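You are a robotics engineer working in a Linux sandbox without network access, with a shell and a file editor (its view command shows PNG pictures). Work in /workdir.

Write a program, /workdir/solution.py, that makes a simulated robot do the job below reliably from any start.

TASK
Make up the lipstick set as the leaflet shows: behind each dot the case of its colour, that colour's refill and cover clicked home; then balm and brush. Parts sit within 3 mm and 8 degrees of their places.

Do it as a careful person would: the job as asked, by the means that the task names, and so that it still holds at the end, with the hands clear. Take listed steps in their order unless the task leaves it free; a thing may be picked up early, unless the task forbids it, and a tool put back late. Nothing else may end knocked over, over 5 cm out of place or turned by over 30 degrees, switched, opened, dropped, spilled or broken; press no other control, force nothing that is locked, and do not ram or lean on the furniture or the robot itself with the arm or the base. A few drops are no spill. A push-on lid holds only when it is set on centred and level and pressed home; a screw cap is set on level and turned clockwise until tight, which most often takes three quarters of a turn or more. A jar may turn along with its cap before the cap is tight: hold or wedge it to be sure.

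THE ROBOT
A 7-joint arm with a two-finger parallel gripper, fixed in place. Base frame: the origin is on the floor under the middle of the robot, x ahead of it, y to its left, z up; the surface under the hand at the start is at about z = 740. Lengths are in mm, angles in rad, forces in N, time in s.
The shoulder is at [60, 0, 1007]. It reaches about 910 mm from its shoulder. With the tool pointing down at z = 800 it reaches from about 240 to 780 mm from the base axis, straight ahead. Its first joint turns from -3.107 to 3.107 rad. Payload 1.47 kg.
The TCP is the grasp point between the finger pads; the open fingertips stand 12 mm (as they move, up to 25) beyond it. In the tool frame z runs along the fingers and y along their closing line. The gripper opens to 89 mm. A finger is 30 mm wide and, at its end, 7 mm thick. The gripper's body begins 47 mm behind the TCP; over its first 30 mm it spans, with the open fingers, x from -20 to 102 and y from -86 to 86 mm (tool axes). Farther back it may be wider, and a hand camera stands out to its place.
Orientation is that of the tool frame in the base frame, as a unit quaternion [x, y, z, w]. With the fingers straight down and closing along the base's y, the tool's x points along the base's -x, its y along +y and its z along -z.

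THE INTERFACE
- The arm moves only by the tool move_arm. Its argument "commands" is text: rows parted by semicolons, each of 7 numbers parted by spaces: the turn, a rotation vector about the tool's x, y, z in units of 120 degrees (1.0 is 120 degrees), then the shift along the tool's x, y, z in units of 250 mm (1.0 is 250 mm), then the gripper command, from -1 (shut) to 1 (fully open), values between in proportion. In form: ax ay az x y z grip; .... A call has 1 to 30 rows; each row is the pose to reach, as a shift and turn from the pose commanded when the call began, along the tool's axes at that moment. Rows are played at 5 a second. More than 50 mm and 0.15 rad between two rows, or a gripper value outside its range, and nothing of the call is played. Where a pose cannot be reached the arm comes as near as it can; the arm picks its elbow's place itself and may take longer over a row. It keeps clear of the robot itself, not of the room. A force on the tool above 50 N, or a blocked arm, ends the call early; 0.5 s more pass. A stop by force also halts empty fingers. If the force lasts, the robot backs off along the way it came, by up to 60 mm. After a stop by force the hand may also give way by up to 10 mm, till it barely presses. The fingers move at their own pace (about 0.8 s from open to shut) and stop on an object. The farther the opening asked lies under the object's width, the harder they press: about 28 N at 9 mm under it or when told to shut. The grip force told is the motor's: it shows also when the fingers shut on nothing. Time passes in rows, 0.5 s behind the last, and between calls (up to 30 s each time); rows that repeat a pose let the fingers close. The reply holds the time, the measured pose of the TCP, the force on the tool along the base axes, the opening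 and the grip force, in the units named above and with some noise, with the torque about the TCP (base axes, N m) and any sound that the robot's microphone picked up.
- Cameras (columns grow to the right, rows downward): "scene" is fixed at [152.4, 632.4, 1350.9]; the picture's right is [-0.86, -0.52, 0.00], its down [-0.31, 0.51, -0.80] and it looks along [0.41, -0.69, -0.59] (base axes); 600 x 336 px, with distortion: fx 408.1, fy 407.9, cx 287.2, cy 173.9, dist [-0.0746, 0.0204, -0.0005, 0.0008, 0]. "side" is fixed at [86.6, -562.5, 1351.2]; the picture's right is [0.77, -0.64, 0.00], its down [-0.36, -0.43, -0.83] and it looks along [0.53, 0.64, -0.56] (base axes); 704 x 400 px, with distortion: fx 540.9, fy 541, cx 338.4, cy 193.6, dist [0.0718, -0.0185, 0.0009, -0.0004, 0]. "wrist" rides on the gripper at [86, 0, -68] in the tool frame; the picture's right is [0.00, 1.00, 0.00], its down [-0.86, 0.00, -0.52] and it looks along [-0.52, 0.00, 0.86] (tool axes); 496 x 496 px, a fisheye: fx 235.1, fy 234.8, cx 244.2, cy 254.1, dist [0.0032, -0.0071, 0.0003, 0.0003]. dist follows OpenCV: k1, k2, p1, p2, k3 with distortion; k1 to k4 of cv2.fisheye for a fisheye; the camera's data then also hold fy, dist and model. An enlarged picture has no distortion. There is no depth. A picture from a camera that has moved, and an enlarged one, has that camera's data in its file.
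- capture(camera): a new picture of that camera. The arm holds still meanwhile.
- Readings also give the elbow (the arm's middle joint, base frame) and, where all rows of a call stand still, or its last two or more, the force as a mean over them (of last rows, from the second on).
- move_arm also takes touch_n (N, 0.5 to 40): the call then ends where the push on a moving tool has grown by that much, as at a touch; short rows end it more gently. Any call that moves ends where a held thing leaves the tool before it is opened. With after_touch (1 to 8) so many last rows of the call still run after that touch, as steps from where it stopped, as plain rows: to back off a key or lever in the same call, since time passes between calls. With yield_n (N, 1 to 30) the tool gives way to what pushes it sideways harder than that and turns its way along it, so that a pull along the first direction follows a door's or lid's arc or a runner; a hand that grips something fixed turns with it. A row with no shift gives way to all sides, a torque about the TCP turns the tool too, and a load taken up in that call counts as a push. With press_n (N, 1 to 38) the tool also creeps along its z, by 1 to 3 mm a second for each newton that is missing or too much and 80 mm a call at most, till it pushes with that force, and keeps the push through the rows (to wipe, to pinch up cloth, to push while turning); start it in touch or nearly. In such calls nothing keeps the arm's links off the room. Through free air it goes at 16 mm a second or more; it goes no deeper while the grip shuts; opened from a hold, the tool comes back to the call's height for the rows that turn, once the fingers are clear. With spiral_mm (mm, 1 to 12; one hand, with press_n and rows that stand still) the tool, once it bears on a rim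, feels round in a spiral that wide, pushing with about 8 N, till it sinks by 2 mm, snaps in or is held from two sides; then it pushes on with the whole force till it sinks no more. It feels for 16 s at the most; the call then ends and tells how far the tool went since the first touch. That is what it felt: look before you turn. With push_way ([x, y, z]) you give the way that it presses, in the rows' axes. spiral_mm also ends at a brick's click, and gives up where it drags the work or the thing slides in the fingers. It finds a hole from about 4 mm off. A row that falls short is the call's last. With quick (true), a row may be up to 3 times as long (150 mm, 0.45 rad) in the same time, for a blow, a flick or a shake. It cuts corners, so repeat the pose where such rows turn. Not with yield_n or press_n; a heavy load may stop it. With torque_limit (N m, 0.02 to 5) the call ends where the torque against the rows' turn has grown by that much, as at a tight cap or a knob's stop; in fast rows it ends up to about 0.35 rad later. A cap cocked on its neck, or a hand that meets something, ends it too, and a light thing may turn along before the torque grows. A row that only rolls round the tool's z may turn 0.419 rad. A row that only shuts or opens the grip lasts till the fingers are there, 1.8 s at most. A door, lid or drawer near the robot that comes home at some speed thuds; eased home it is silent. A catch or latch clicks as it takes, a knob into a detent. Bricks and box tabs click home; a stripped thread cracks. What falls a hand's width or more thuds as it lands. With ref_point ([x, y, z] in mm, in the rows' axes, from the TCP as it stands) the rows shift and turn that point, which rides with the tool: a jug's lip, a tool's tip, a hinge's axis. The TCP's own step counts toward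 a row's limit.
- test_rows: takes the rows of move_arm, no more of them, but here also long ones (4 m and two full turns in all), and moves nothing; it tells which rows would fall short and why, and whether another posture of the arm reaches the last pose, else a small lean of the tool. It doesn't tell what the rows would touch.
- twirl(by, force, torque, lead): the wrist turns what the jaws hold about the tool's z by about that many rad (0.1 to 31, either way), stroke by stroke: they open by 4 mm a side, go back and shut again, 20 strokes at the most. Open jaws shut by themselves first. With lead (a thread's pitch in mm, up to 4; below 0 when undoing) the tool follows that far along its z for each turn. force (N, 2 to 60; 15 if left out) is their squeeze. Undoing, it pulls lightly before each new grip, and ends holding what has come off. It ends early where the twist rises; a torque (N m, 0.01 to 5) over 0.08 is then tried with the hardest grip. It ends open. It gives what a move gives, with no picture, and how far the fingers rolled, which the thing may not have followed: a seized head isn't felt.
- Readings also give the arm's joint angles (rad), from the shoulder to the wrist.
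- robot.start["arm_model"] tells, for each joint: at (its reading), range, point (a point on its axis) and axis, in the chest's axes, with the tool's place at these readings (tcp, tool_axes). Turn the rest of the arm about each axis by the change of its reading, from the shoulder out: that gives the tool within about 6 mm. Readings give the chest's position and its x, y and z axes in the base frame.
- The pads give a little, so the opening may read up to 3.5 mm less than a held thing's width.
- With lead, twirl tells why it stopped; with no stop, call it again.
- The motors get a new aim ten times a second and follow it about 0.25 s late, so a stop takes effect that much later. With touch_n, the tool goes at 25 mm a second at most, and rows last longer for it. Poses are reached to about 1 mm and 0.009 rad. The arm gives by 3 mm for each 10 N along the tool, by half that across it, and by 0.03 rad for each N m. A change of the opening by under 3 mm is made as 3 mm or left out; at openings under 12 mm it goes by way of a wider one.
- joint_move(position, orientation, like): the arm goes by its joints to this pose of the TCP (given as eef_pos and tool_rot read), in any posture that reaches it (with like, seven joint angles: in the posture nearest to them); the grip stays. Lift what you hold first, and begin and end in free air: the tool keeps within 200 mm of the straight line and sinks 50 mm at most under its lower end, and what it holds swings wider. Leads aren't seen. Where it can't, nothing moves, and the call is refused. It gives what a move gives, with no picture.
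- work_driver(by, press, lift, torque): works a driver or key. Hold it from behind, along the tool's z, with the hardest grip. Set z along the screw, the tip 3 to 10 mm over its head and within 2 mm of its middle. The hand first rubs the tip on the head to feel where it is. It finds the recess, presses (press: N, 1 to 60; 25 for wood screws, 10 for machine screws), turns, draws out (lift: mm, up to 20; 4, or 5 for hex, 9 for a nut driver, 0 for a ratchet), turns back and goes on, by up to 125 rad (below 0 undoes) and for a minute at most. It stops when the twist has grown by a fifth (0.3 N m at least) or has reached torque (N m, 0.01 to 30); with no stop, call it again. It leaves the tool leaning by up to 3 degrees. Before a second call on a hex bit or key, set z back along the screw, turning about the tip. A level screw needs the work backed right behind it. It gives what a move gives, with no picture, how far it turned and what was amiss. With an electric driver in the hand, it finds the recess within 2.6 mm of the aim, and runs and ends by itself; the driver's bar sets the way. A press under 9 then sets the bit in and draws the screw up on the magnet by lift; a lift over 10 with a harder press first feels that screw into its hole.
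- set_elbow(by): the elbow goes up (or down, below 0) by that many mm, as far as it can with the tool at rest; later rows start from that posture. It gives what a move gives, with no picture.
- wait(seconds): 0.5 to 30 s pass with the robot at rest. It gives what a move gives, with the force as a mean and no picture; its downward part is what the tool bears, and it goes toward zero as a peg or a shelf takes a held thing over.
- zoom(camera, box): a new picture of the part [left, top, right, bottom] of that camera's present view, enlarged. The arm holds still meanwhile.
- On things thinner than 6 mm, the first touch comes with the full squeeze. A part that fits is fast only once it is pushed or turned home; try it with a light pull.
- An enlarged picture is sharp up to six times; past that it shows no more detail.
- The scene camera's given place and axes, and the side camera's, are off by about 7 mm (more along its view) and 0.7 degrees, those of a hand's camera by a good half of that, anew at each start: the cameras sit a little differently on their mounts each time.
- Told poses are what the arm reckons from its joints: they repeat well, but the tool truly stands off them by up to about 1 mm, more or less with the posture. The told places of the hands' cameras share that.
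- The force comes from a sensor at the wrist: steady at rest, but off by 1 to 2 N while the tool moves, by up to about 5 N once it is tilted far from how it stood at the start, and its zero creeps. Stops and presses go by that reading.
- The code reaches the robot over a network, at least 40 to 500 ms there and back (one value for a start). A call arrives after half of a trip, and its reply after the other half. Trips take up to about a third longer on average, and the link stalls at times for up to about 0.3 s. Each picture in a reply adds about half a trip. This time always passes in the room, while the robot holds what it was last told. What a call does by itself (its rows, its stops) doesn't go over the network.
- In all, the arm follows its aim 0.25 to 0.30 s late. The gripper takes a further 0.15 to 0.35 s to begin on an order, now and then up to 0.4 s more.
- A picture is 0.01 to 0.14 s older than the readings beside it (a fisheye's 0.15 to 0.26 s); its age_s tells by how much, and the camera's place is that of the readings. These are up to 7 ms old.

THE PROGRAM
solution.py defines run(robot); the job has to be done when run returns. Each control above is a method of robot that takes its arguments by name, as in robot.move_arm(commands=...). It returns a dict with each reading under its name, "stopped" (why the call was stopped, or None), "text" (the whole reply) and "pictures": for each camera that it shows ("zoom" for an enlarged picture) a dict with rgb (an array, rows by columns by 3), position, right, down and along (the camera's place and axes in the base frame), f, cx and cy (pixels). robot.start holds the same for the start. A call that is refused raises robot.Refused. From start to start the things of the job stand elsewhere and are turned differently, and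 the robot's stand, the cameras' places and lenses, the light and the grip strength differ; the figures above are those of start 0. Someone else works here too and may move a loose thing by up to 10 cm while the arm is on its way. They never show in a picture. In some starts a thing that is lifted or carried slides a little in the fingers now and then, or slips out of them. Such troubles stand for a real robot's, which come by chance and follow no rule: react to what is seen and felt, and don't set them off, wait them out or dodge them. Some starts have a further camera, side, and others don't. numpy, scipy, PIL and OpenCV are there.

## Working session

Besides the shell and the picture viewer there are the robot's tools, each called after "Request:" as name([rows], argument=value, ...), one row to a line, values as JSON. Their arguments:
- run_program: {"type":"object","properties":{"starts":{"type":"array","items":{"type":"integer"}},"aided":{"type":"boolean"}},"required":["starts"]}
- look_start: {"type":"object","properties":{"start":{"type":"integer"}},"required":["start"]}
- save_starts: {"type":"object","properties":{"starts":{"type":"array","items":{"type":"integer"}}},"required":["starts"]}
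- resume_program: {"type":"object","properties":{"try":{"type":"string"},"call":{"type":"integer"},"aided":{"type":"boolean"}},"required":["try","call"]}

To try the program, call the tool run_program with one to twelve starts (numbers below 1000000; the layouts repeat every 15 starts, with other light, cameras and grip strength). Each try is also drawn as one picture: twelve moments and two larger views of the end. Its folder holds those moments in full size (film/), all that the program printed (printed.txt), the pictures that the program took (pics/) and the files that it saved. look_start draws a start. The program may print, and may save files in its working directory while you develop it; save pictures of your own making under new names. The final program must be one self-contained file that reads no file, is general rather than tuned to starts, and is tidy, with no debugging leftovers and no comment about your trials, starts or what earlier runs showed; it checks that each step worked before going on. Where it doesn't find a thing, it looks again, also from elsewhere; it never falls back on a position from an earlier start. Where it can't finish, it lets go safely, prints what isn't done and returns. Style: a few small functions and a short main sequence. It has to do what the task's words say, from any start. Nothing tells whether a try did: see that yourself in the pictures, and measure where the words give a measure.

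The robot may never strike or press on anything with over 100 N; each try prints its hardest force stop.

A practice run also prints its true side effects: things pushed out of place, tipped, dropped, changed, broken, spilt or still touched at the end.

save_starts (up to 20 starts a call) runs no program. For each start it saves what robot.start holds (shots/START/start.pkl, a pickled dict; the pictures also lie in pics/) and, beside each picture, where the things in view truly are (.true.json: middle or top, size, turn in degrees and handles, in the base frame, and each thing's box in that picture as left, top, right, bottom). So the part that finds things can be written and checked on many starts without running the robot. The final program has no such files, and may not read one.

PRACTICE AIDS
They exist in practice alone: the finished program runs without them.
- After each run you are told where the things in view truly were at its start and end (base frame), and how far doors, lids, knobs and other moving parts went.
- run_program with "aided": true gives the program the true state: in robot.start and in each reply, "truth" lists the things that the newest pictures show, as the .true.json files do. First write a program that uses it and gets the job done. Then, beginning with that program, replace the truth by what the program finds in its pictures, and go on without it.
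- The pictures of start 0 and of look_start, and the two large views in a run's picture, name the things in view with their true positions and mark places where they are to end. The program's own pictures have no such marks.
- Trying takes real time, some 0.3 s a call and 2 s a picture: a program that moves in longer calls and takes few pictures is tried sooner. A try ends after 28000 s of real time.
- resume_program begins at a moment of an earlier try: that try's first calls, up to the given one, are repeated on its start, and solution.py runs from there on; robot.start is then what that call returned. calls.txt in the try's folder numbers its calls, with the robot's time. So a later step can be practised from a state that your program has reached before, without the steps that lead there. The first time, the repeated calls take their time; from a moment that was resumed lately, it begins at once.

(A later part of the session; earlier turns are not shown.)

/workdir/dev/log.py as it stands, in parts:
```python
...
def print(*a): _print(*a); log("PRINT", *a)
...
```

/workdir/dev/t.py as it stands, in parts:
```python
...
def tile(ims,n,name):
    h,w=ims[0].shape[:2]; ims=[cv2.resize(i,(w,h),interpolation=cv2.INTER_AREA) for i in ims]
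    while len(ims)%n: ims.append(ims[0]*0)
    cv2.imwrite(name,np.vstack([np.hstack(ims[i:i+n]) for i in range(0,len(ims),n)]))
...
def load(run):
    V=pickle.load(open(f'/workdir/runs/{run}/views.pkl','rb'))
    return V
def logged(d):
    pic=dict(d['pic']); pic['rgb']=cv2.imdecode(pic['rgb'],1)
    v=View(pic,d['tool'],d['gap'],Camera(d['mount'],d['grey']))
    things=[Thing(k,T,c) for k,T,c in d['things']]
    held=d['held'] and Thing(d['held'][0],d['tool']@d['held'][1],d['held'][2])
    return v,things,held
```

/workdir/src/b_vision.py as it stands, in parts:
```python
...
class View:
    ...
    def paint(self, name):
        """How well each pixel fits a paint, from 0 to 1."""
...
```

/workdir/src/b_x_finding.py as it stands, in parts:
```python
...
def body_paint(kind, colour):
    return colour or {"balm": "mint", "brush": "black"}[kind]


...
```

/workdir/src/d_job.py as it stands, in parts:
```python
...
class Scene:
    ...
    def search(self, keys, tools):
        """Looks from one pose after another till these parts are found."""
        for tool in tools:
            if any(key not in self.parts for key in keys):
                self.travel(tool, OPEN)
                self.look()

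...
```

View /workdir/v/a.png

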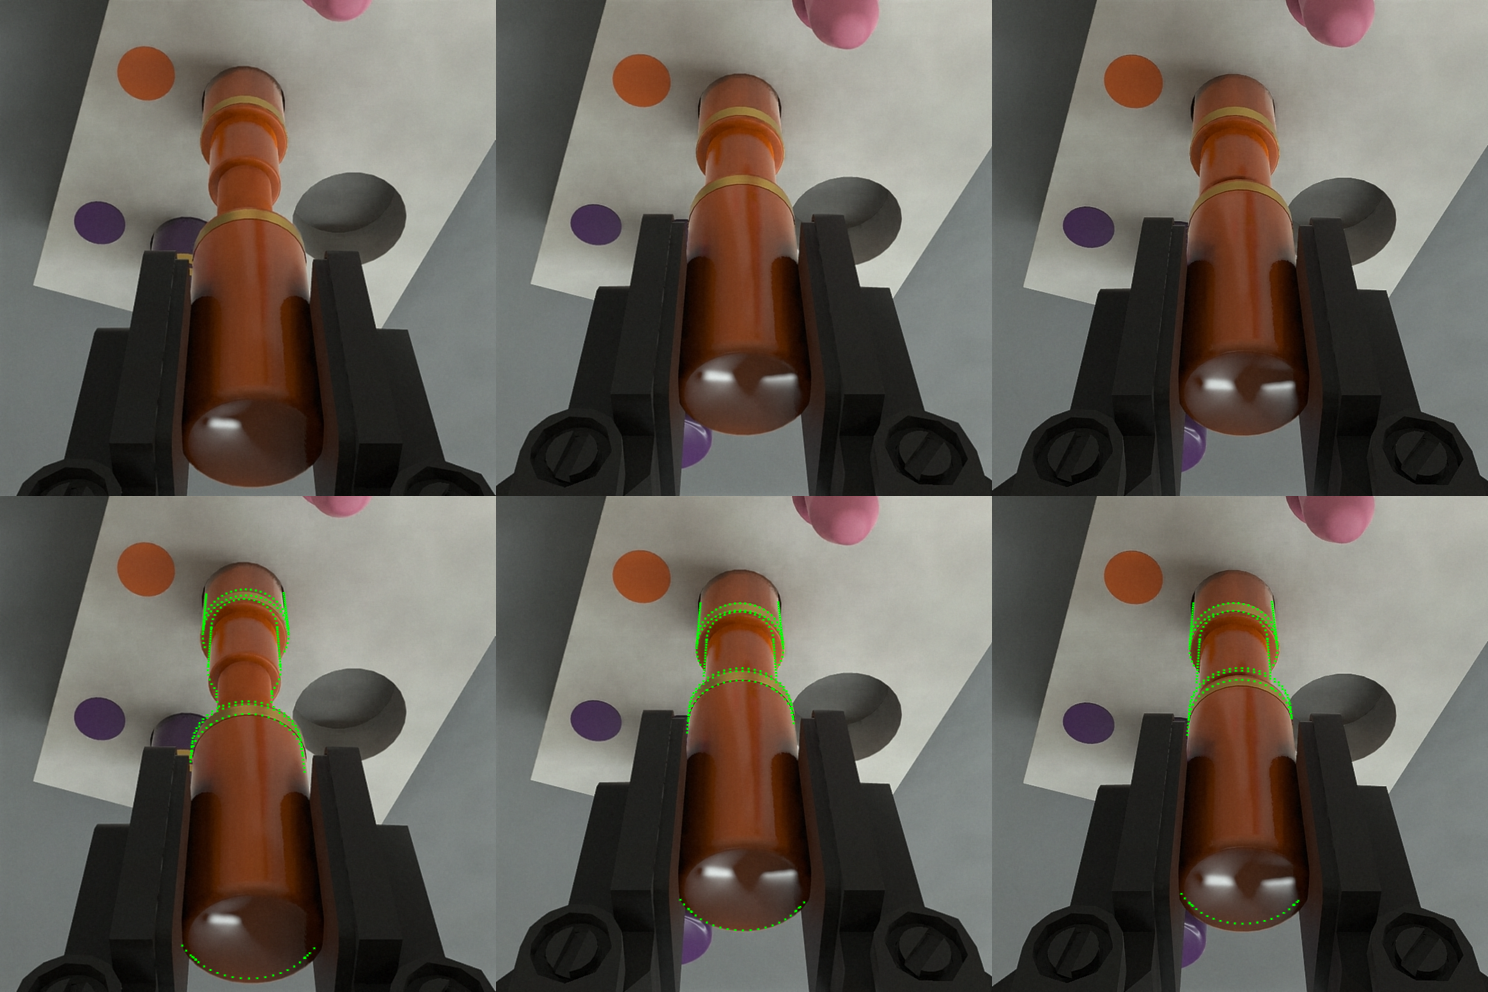

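```bash
cd /workdir; for s in 0 4 17; do echo start $s; grep "press_n': 1[48]\|press_n': 24" runs/010_start$s/out.txt | sed -E 's/ q \[[^]]*\] \[[^]]*\]//; s/.*press_n.: ([0-9.]+)\} \[[^,]*,[^,]*, ([0-9.]+)\].*F \[[^,]*,[^,]*, ([-0-9.]+)\] g ([0-9.]+) ([0-9.]+)(.*)/\1 z\2 F\3 g\5\6;/' | tr -d '\n' | cut -c1-900; echo; done
cat > /tmp/a.py <<'E'
exec(open('/workdir/dev/t.py').read())
ims=[]
for run in ('010_start0','010_start4','010_start17'):
    V=load(run); seen=set()
    for i,d in enumerate(V):
        if d['args'] and not d['held']:
            v,things,held=logged(d)
            t=min((t for t in things if t.turned),key=lambda t:np.linalg.norm(t.middle-d['args'][0]),default=None)
            if t is None or np.linalg.norm(t.middle-d['args'][0])>1 or (t.kind=='cover') or t.colour in seen: continue
            seen.add(t.colour)
            p=v.paint(body_paint(*t.key)); g=v.paint('gold')
            ims.append(np.hstack([v.picture['rgb'][:,:,::-1],(np.dstack([p,g,0*p])*255).astype(np.uint8)])[::2,::2])
tile(ims,3,'/workdir/v/a.png')
E
python3 /tmp/a.py
```

```text
start 0
14.0 z820.8 F14.8 g25.3  ;18.0 z819.7 F17.9 g24.7  snap;14.0 z821.2 F14.3 g20.3  ;18.0 z819.2 F17.8 g20.2  snap;14.0 z821.5 F14.5 g24.5  ;18.0 z820.7 F16.3 g25.2  snap;14.0 z821.8 F14.0 g25.4  ;18.0 z820.6 F17.2 g25.2  snap;14.0 z835.6 F14.3 g22.6  ;18.0 z834.2 F18.0 g22.8  snap;14.0 z836.3 F14.3 g22.2  ;18.0 z835.0 F16.0 g22.8  snap;14.0 z835.1 F14.3 g22.6  ;18.0 z834.8 F17.2 g21.8  ;24.0 z833.3 F21.2 g22.3  ;14.0 z835.9 F12.6 g22.3  ;18.0 z834.6 F17.3 g22.7  snap;

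start 4
14.0 z821.9 F13.6 g21.0  ;18.0 z820.1 F16.7 g21.0  snap;14.0 z822.1 F13.5 g20.3  ;18.0 z820.3 F16.5 g20.5  snap;14.0 z821.1 F14.2 g19.7  ;18.0 z818.8 F16.2 g19.6  snap;

start 17
14.0 z823.1 F14.2 g24.1  ;18.0 z822.0 F17.2 g24.0  snap;14.0 z822.7 F13.8 g20.2  ;18.0 z821.8 F17.2 g20.3  snap;14.0 z822.7 F13.5 g20.4  ;18.0 z821.9 F17.4 g19.6  snap;14.0 z824.0 F14.6 g20.7  ;18.0 z823.1 F18.0 g20.3  snap;14.0 z836.1 F14.3 g22.7  ;18.0 z834.8 F17.0 g22.1  snap;
```

View /workdir/v/a.png

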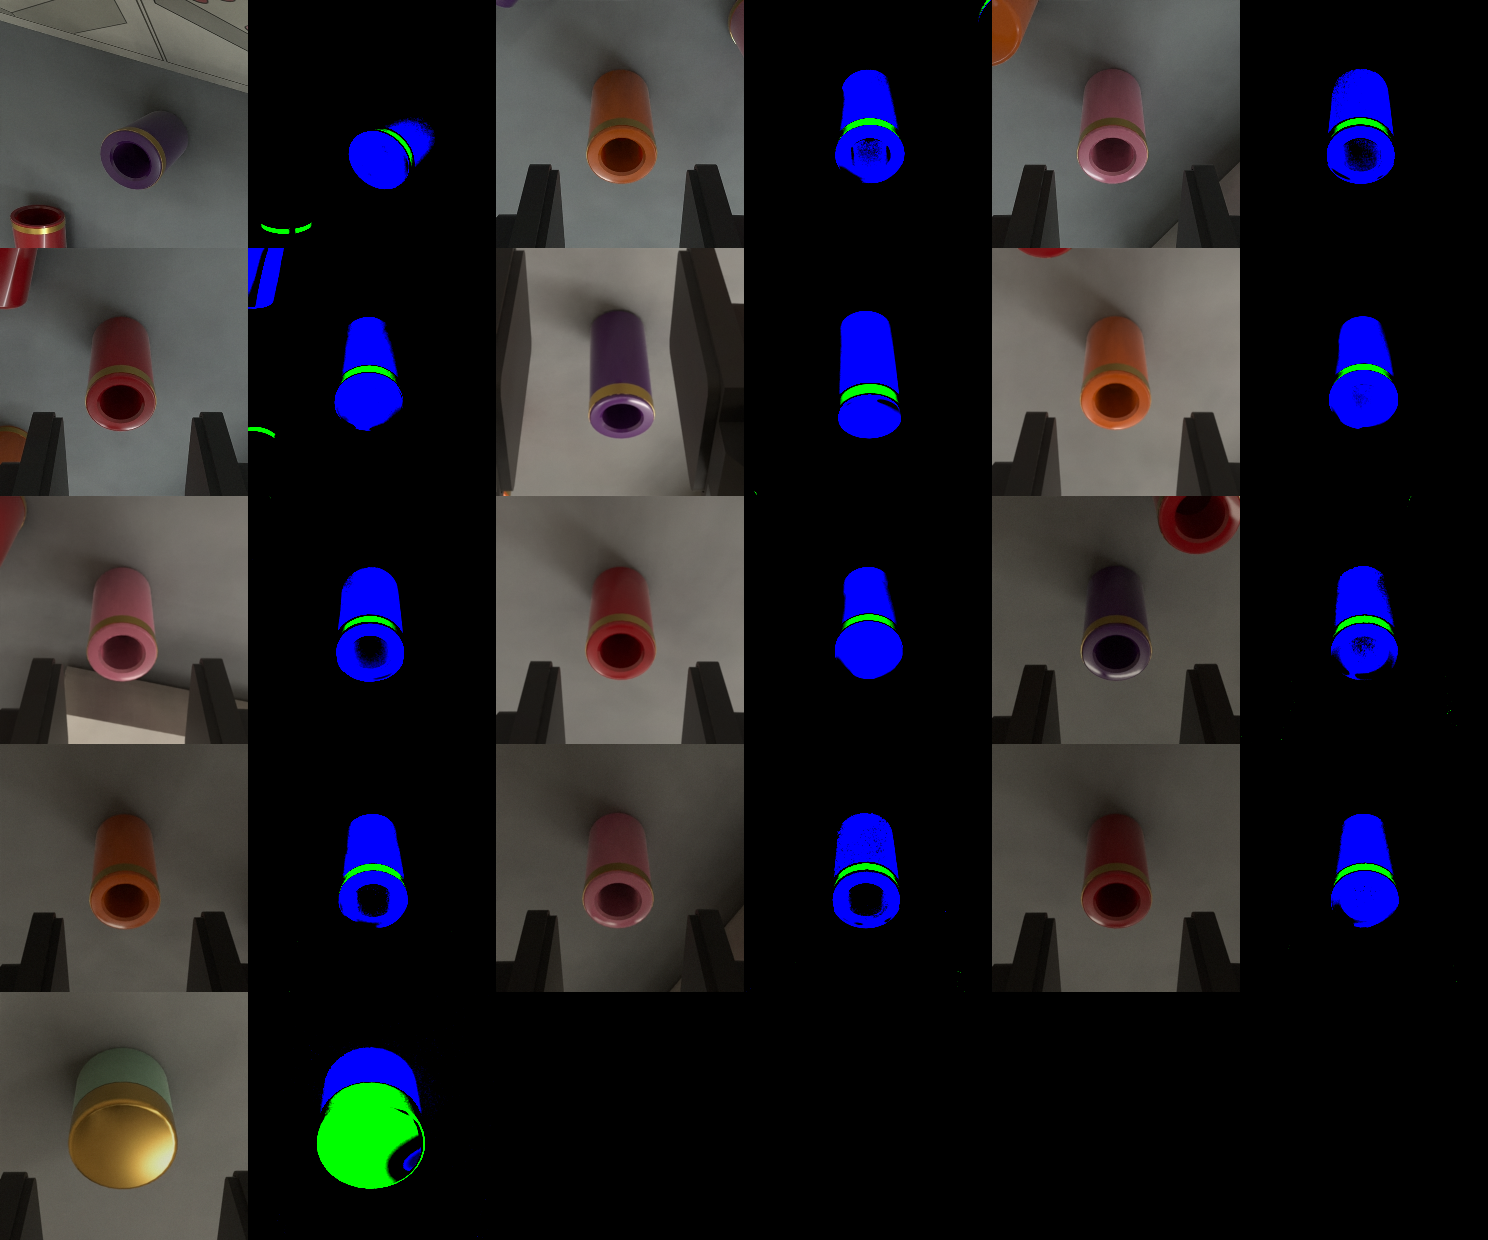

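```bash
cd /workdir; cat > dev/seen.py <<'E'
import re,sys,glob,numpy as np
rows=[]
for f in sum((glob.glob(f'/workdir/runs/{a}/out.txt') for a in sys.argv[1:]),[]):
    for l in open(f):
        m=re.search(r'seen (.*?) \[(.*?)\] \[(.*?)\] (True|False) \[(.*?)\](?: err \[(.*?)\] tilt (\d+))?',l)
        if m:
            ev=[float(x) for x in m[5].split()]; err=np.linalg.norm([float(x) for x in m[6].split()]) if m[6] else -1
            rows.append((f.split('/')[-2],l.split()[1],m[1],m[2],m[4],ev,err))
good=np.array([r[5] for r in rows if 0<=r[6]<3]); 
if len(good): print(len(good),np.percentile(good,[0,2,10,50],axis=0).round(2))
for r in rows:
    if r[6]>=3 or r[4]=='False' or r[5][2]<.65: print(r[:5],r[5],round(r[6],1))
E
python3 dev/seen.py '010_*' | cut -c1-170
```

```text
100 [[2.2714e+02 5.1000e-01 6.4000e-01]
 [2.9631e+02 5.5000e-01 6.7000e-01]
 [3.6547e+02 6.6000e-01 7.4000e-01]
 [7.9614e+02 8.2000e-01 9.3000e-01]]
('010_start4', 'c28', 'brush', '522.81  58.24 746.  ', 'False') [-40.06, 0.63, 0.06] 440.8
('010_start4', 'c31', 'purple refill', ' 621.03 -276.81  774.51', 'False') [3.17, 0.6, 0.35] 6.9
('010_start4', 'c33', 'pink refill', ' 617.03 -325.15  774.51', 'False') [21.35, 0.56, 0.44] 5.3
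('010_start4', 'c43', 'purple case', '535.25 149.08 760.  ', 'True') [275.34, 0.72, 0.42] 3.3
('010_start4', 'c218', 'pink refill', '524.31  11.04 800.67', 'True') [544.22, 0.95, 0.86] 3.7
('010_start4', 'c226', 'pink cover', '487.1   13.73 780.5 ', 'True') [510.64, 0.97, 0.49] 298.7
('010_start17', 'c28', 'balm', ' 490.03 -187.26  758.01', 'False') [513.57, 0.75, 0.34] 3.9
('010_start17', 'c29', 'brush', '600.72 147.5  790.51', 'False') [-365.59, 0.4, 0.02] 506.3
('010_start17', 'c30', 'brush', '277.49  59.84 746.  ', 'False') [416.48, 0.82, 0.24] 580.0
('010_start17', 'c38', 'brush', '279.09 -54.   746.  ', 'False') [556.88, 0.86, 0.31] 504.3
('010_start17', 'c341', 'purple cover', '657.57  58.71 814.72', 'True') [567.48, 0.76, 0.64] 1.4
('010_start17', 'c349', 'purple case', '628.1   56.26 790.  ', 'True') [100.54, 0.62, 0.75] 46.1
('010_start17', 'c353', 'purple case', '634.36 -76.92 750.5 ', 'True') [372.82, 0.86, 0.58] 39.7
('010_start17', 'c362', 'purple cover', '579.32 -59.74 750.5 ', 'False') [536.2, 0.93, 0.21] 95.7
('010_start0', 'c25', 'brush', '575.21 364.7  790.51', 'False') [-479.92, 0.33, 0.08] 699.7
('010_start0', 'c26', 'brush', '654.95 211.61 746.  ', 'False') [-766.35, 0.22, 0.04] 555.5
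('010_start0', 'c32', 'brush', '532.1   94.46 746.  ', 'False') [291.4, 0.78, 0.16] 433.8
('010_start0', 'c33', 'brush', ' 514.83 -259.84  746.  ', 'False') [-0.02, 0.49, 0.0] 104.8
('010_start0', 'c34', 'brush', ' 499.31 -200.86  746.  ', 'False') [0.0, 0.5, 0.0] 158.9
('010_start0', 'c37', 'purple refill', ' 541.71 -241.3   774.51', 'False') [32.14, 0.58, 0.45] 4.0
('010_start0', 'c40', 'brush', ' 561.75 -179.06  746.  ', 'False') [-384.51, 0.42, 0.12] 163.6
('010_start0', 'c527', 'orange case', '477.95  54.15 790.  ', 'True') [134.82, 0.77, 0.53] 56.4
('010_start0', 'c531', 'orange case', '516.49 171.17 750.5 ', 'True') [390.22, 0.89, 0.54] 40.8
('010_start0', 'c540', 'orange cover', '503.89 168.82 762.51', 'False') [434.43, 0.89, 0.34] 54.1
('010_start0', 'c541', 'orange case', '458.31 160.22 750.5 ', 'False') [-128.5, 0.65, 0.12] 82.7
('010_start0', 'c553', 'orange cover', '550.45 191.11 750.5 ', 'True') [1038.8, 0.87, 0.87] 40.5
('010_start0', 'c613', 'orange cover', '550.44 191.19 750.5 ', 'True') [1026.34, 0.86, 0.86] 40.4
('010_start0', 'c639', 'orange cover', '550.63 191.19 750.5 ', 'True') [1026.54, 0.86, 0.86] 40.3
```

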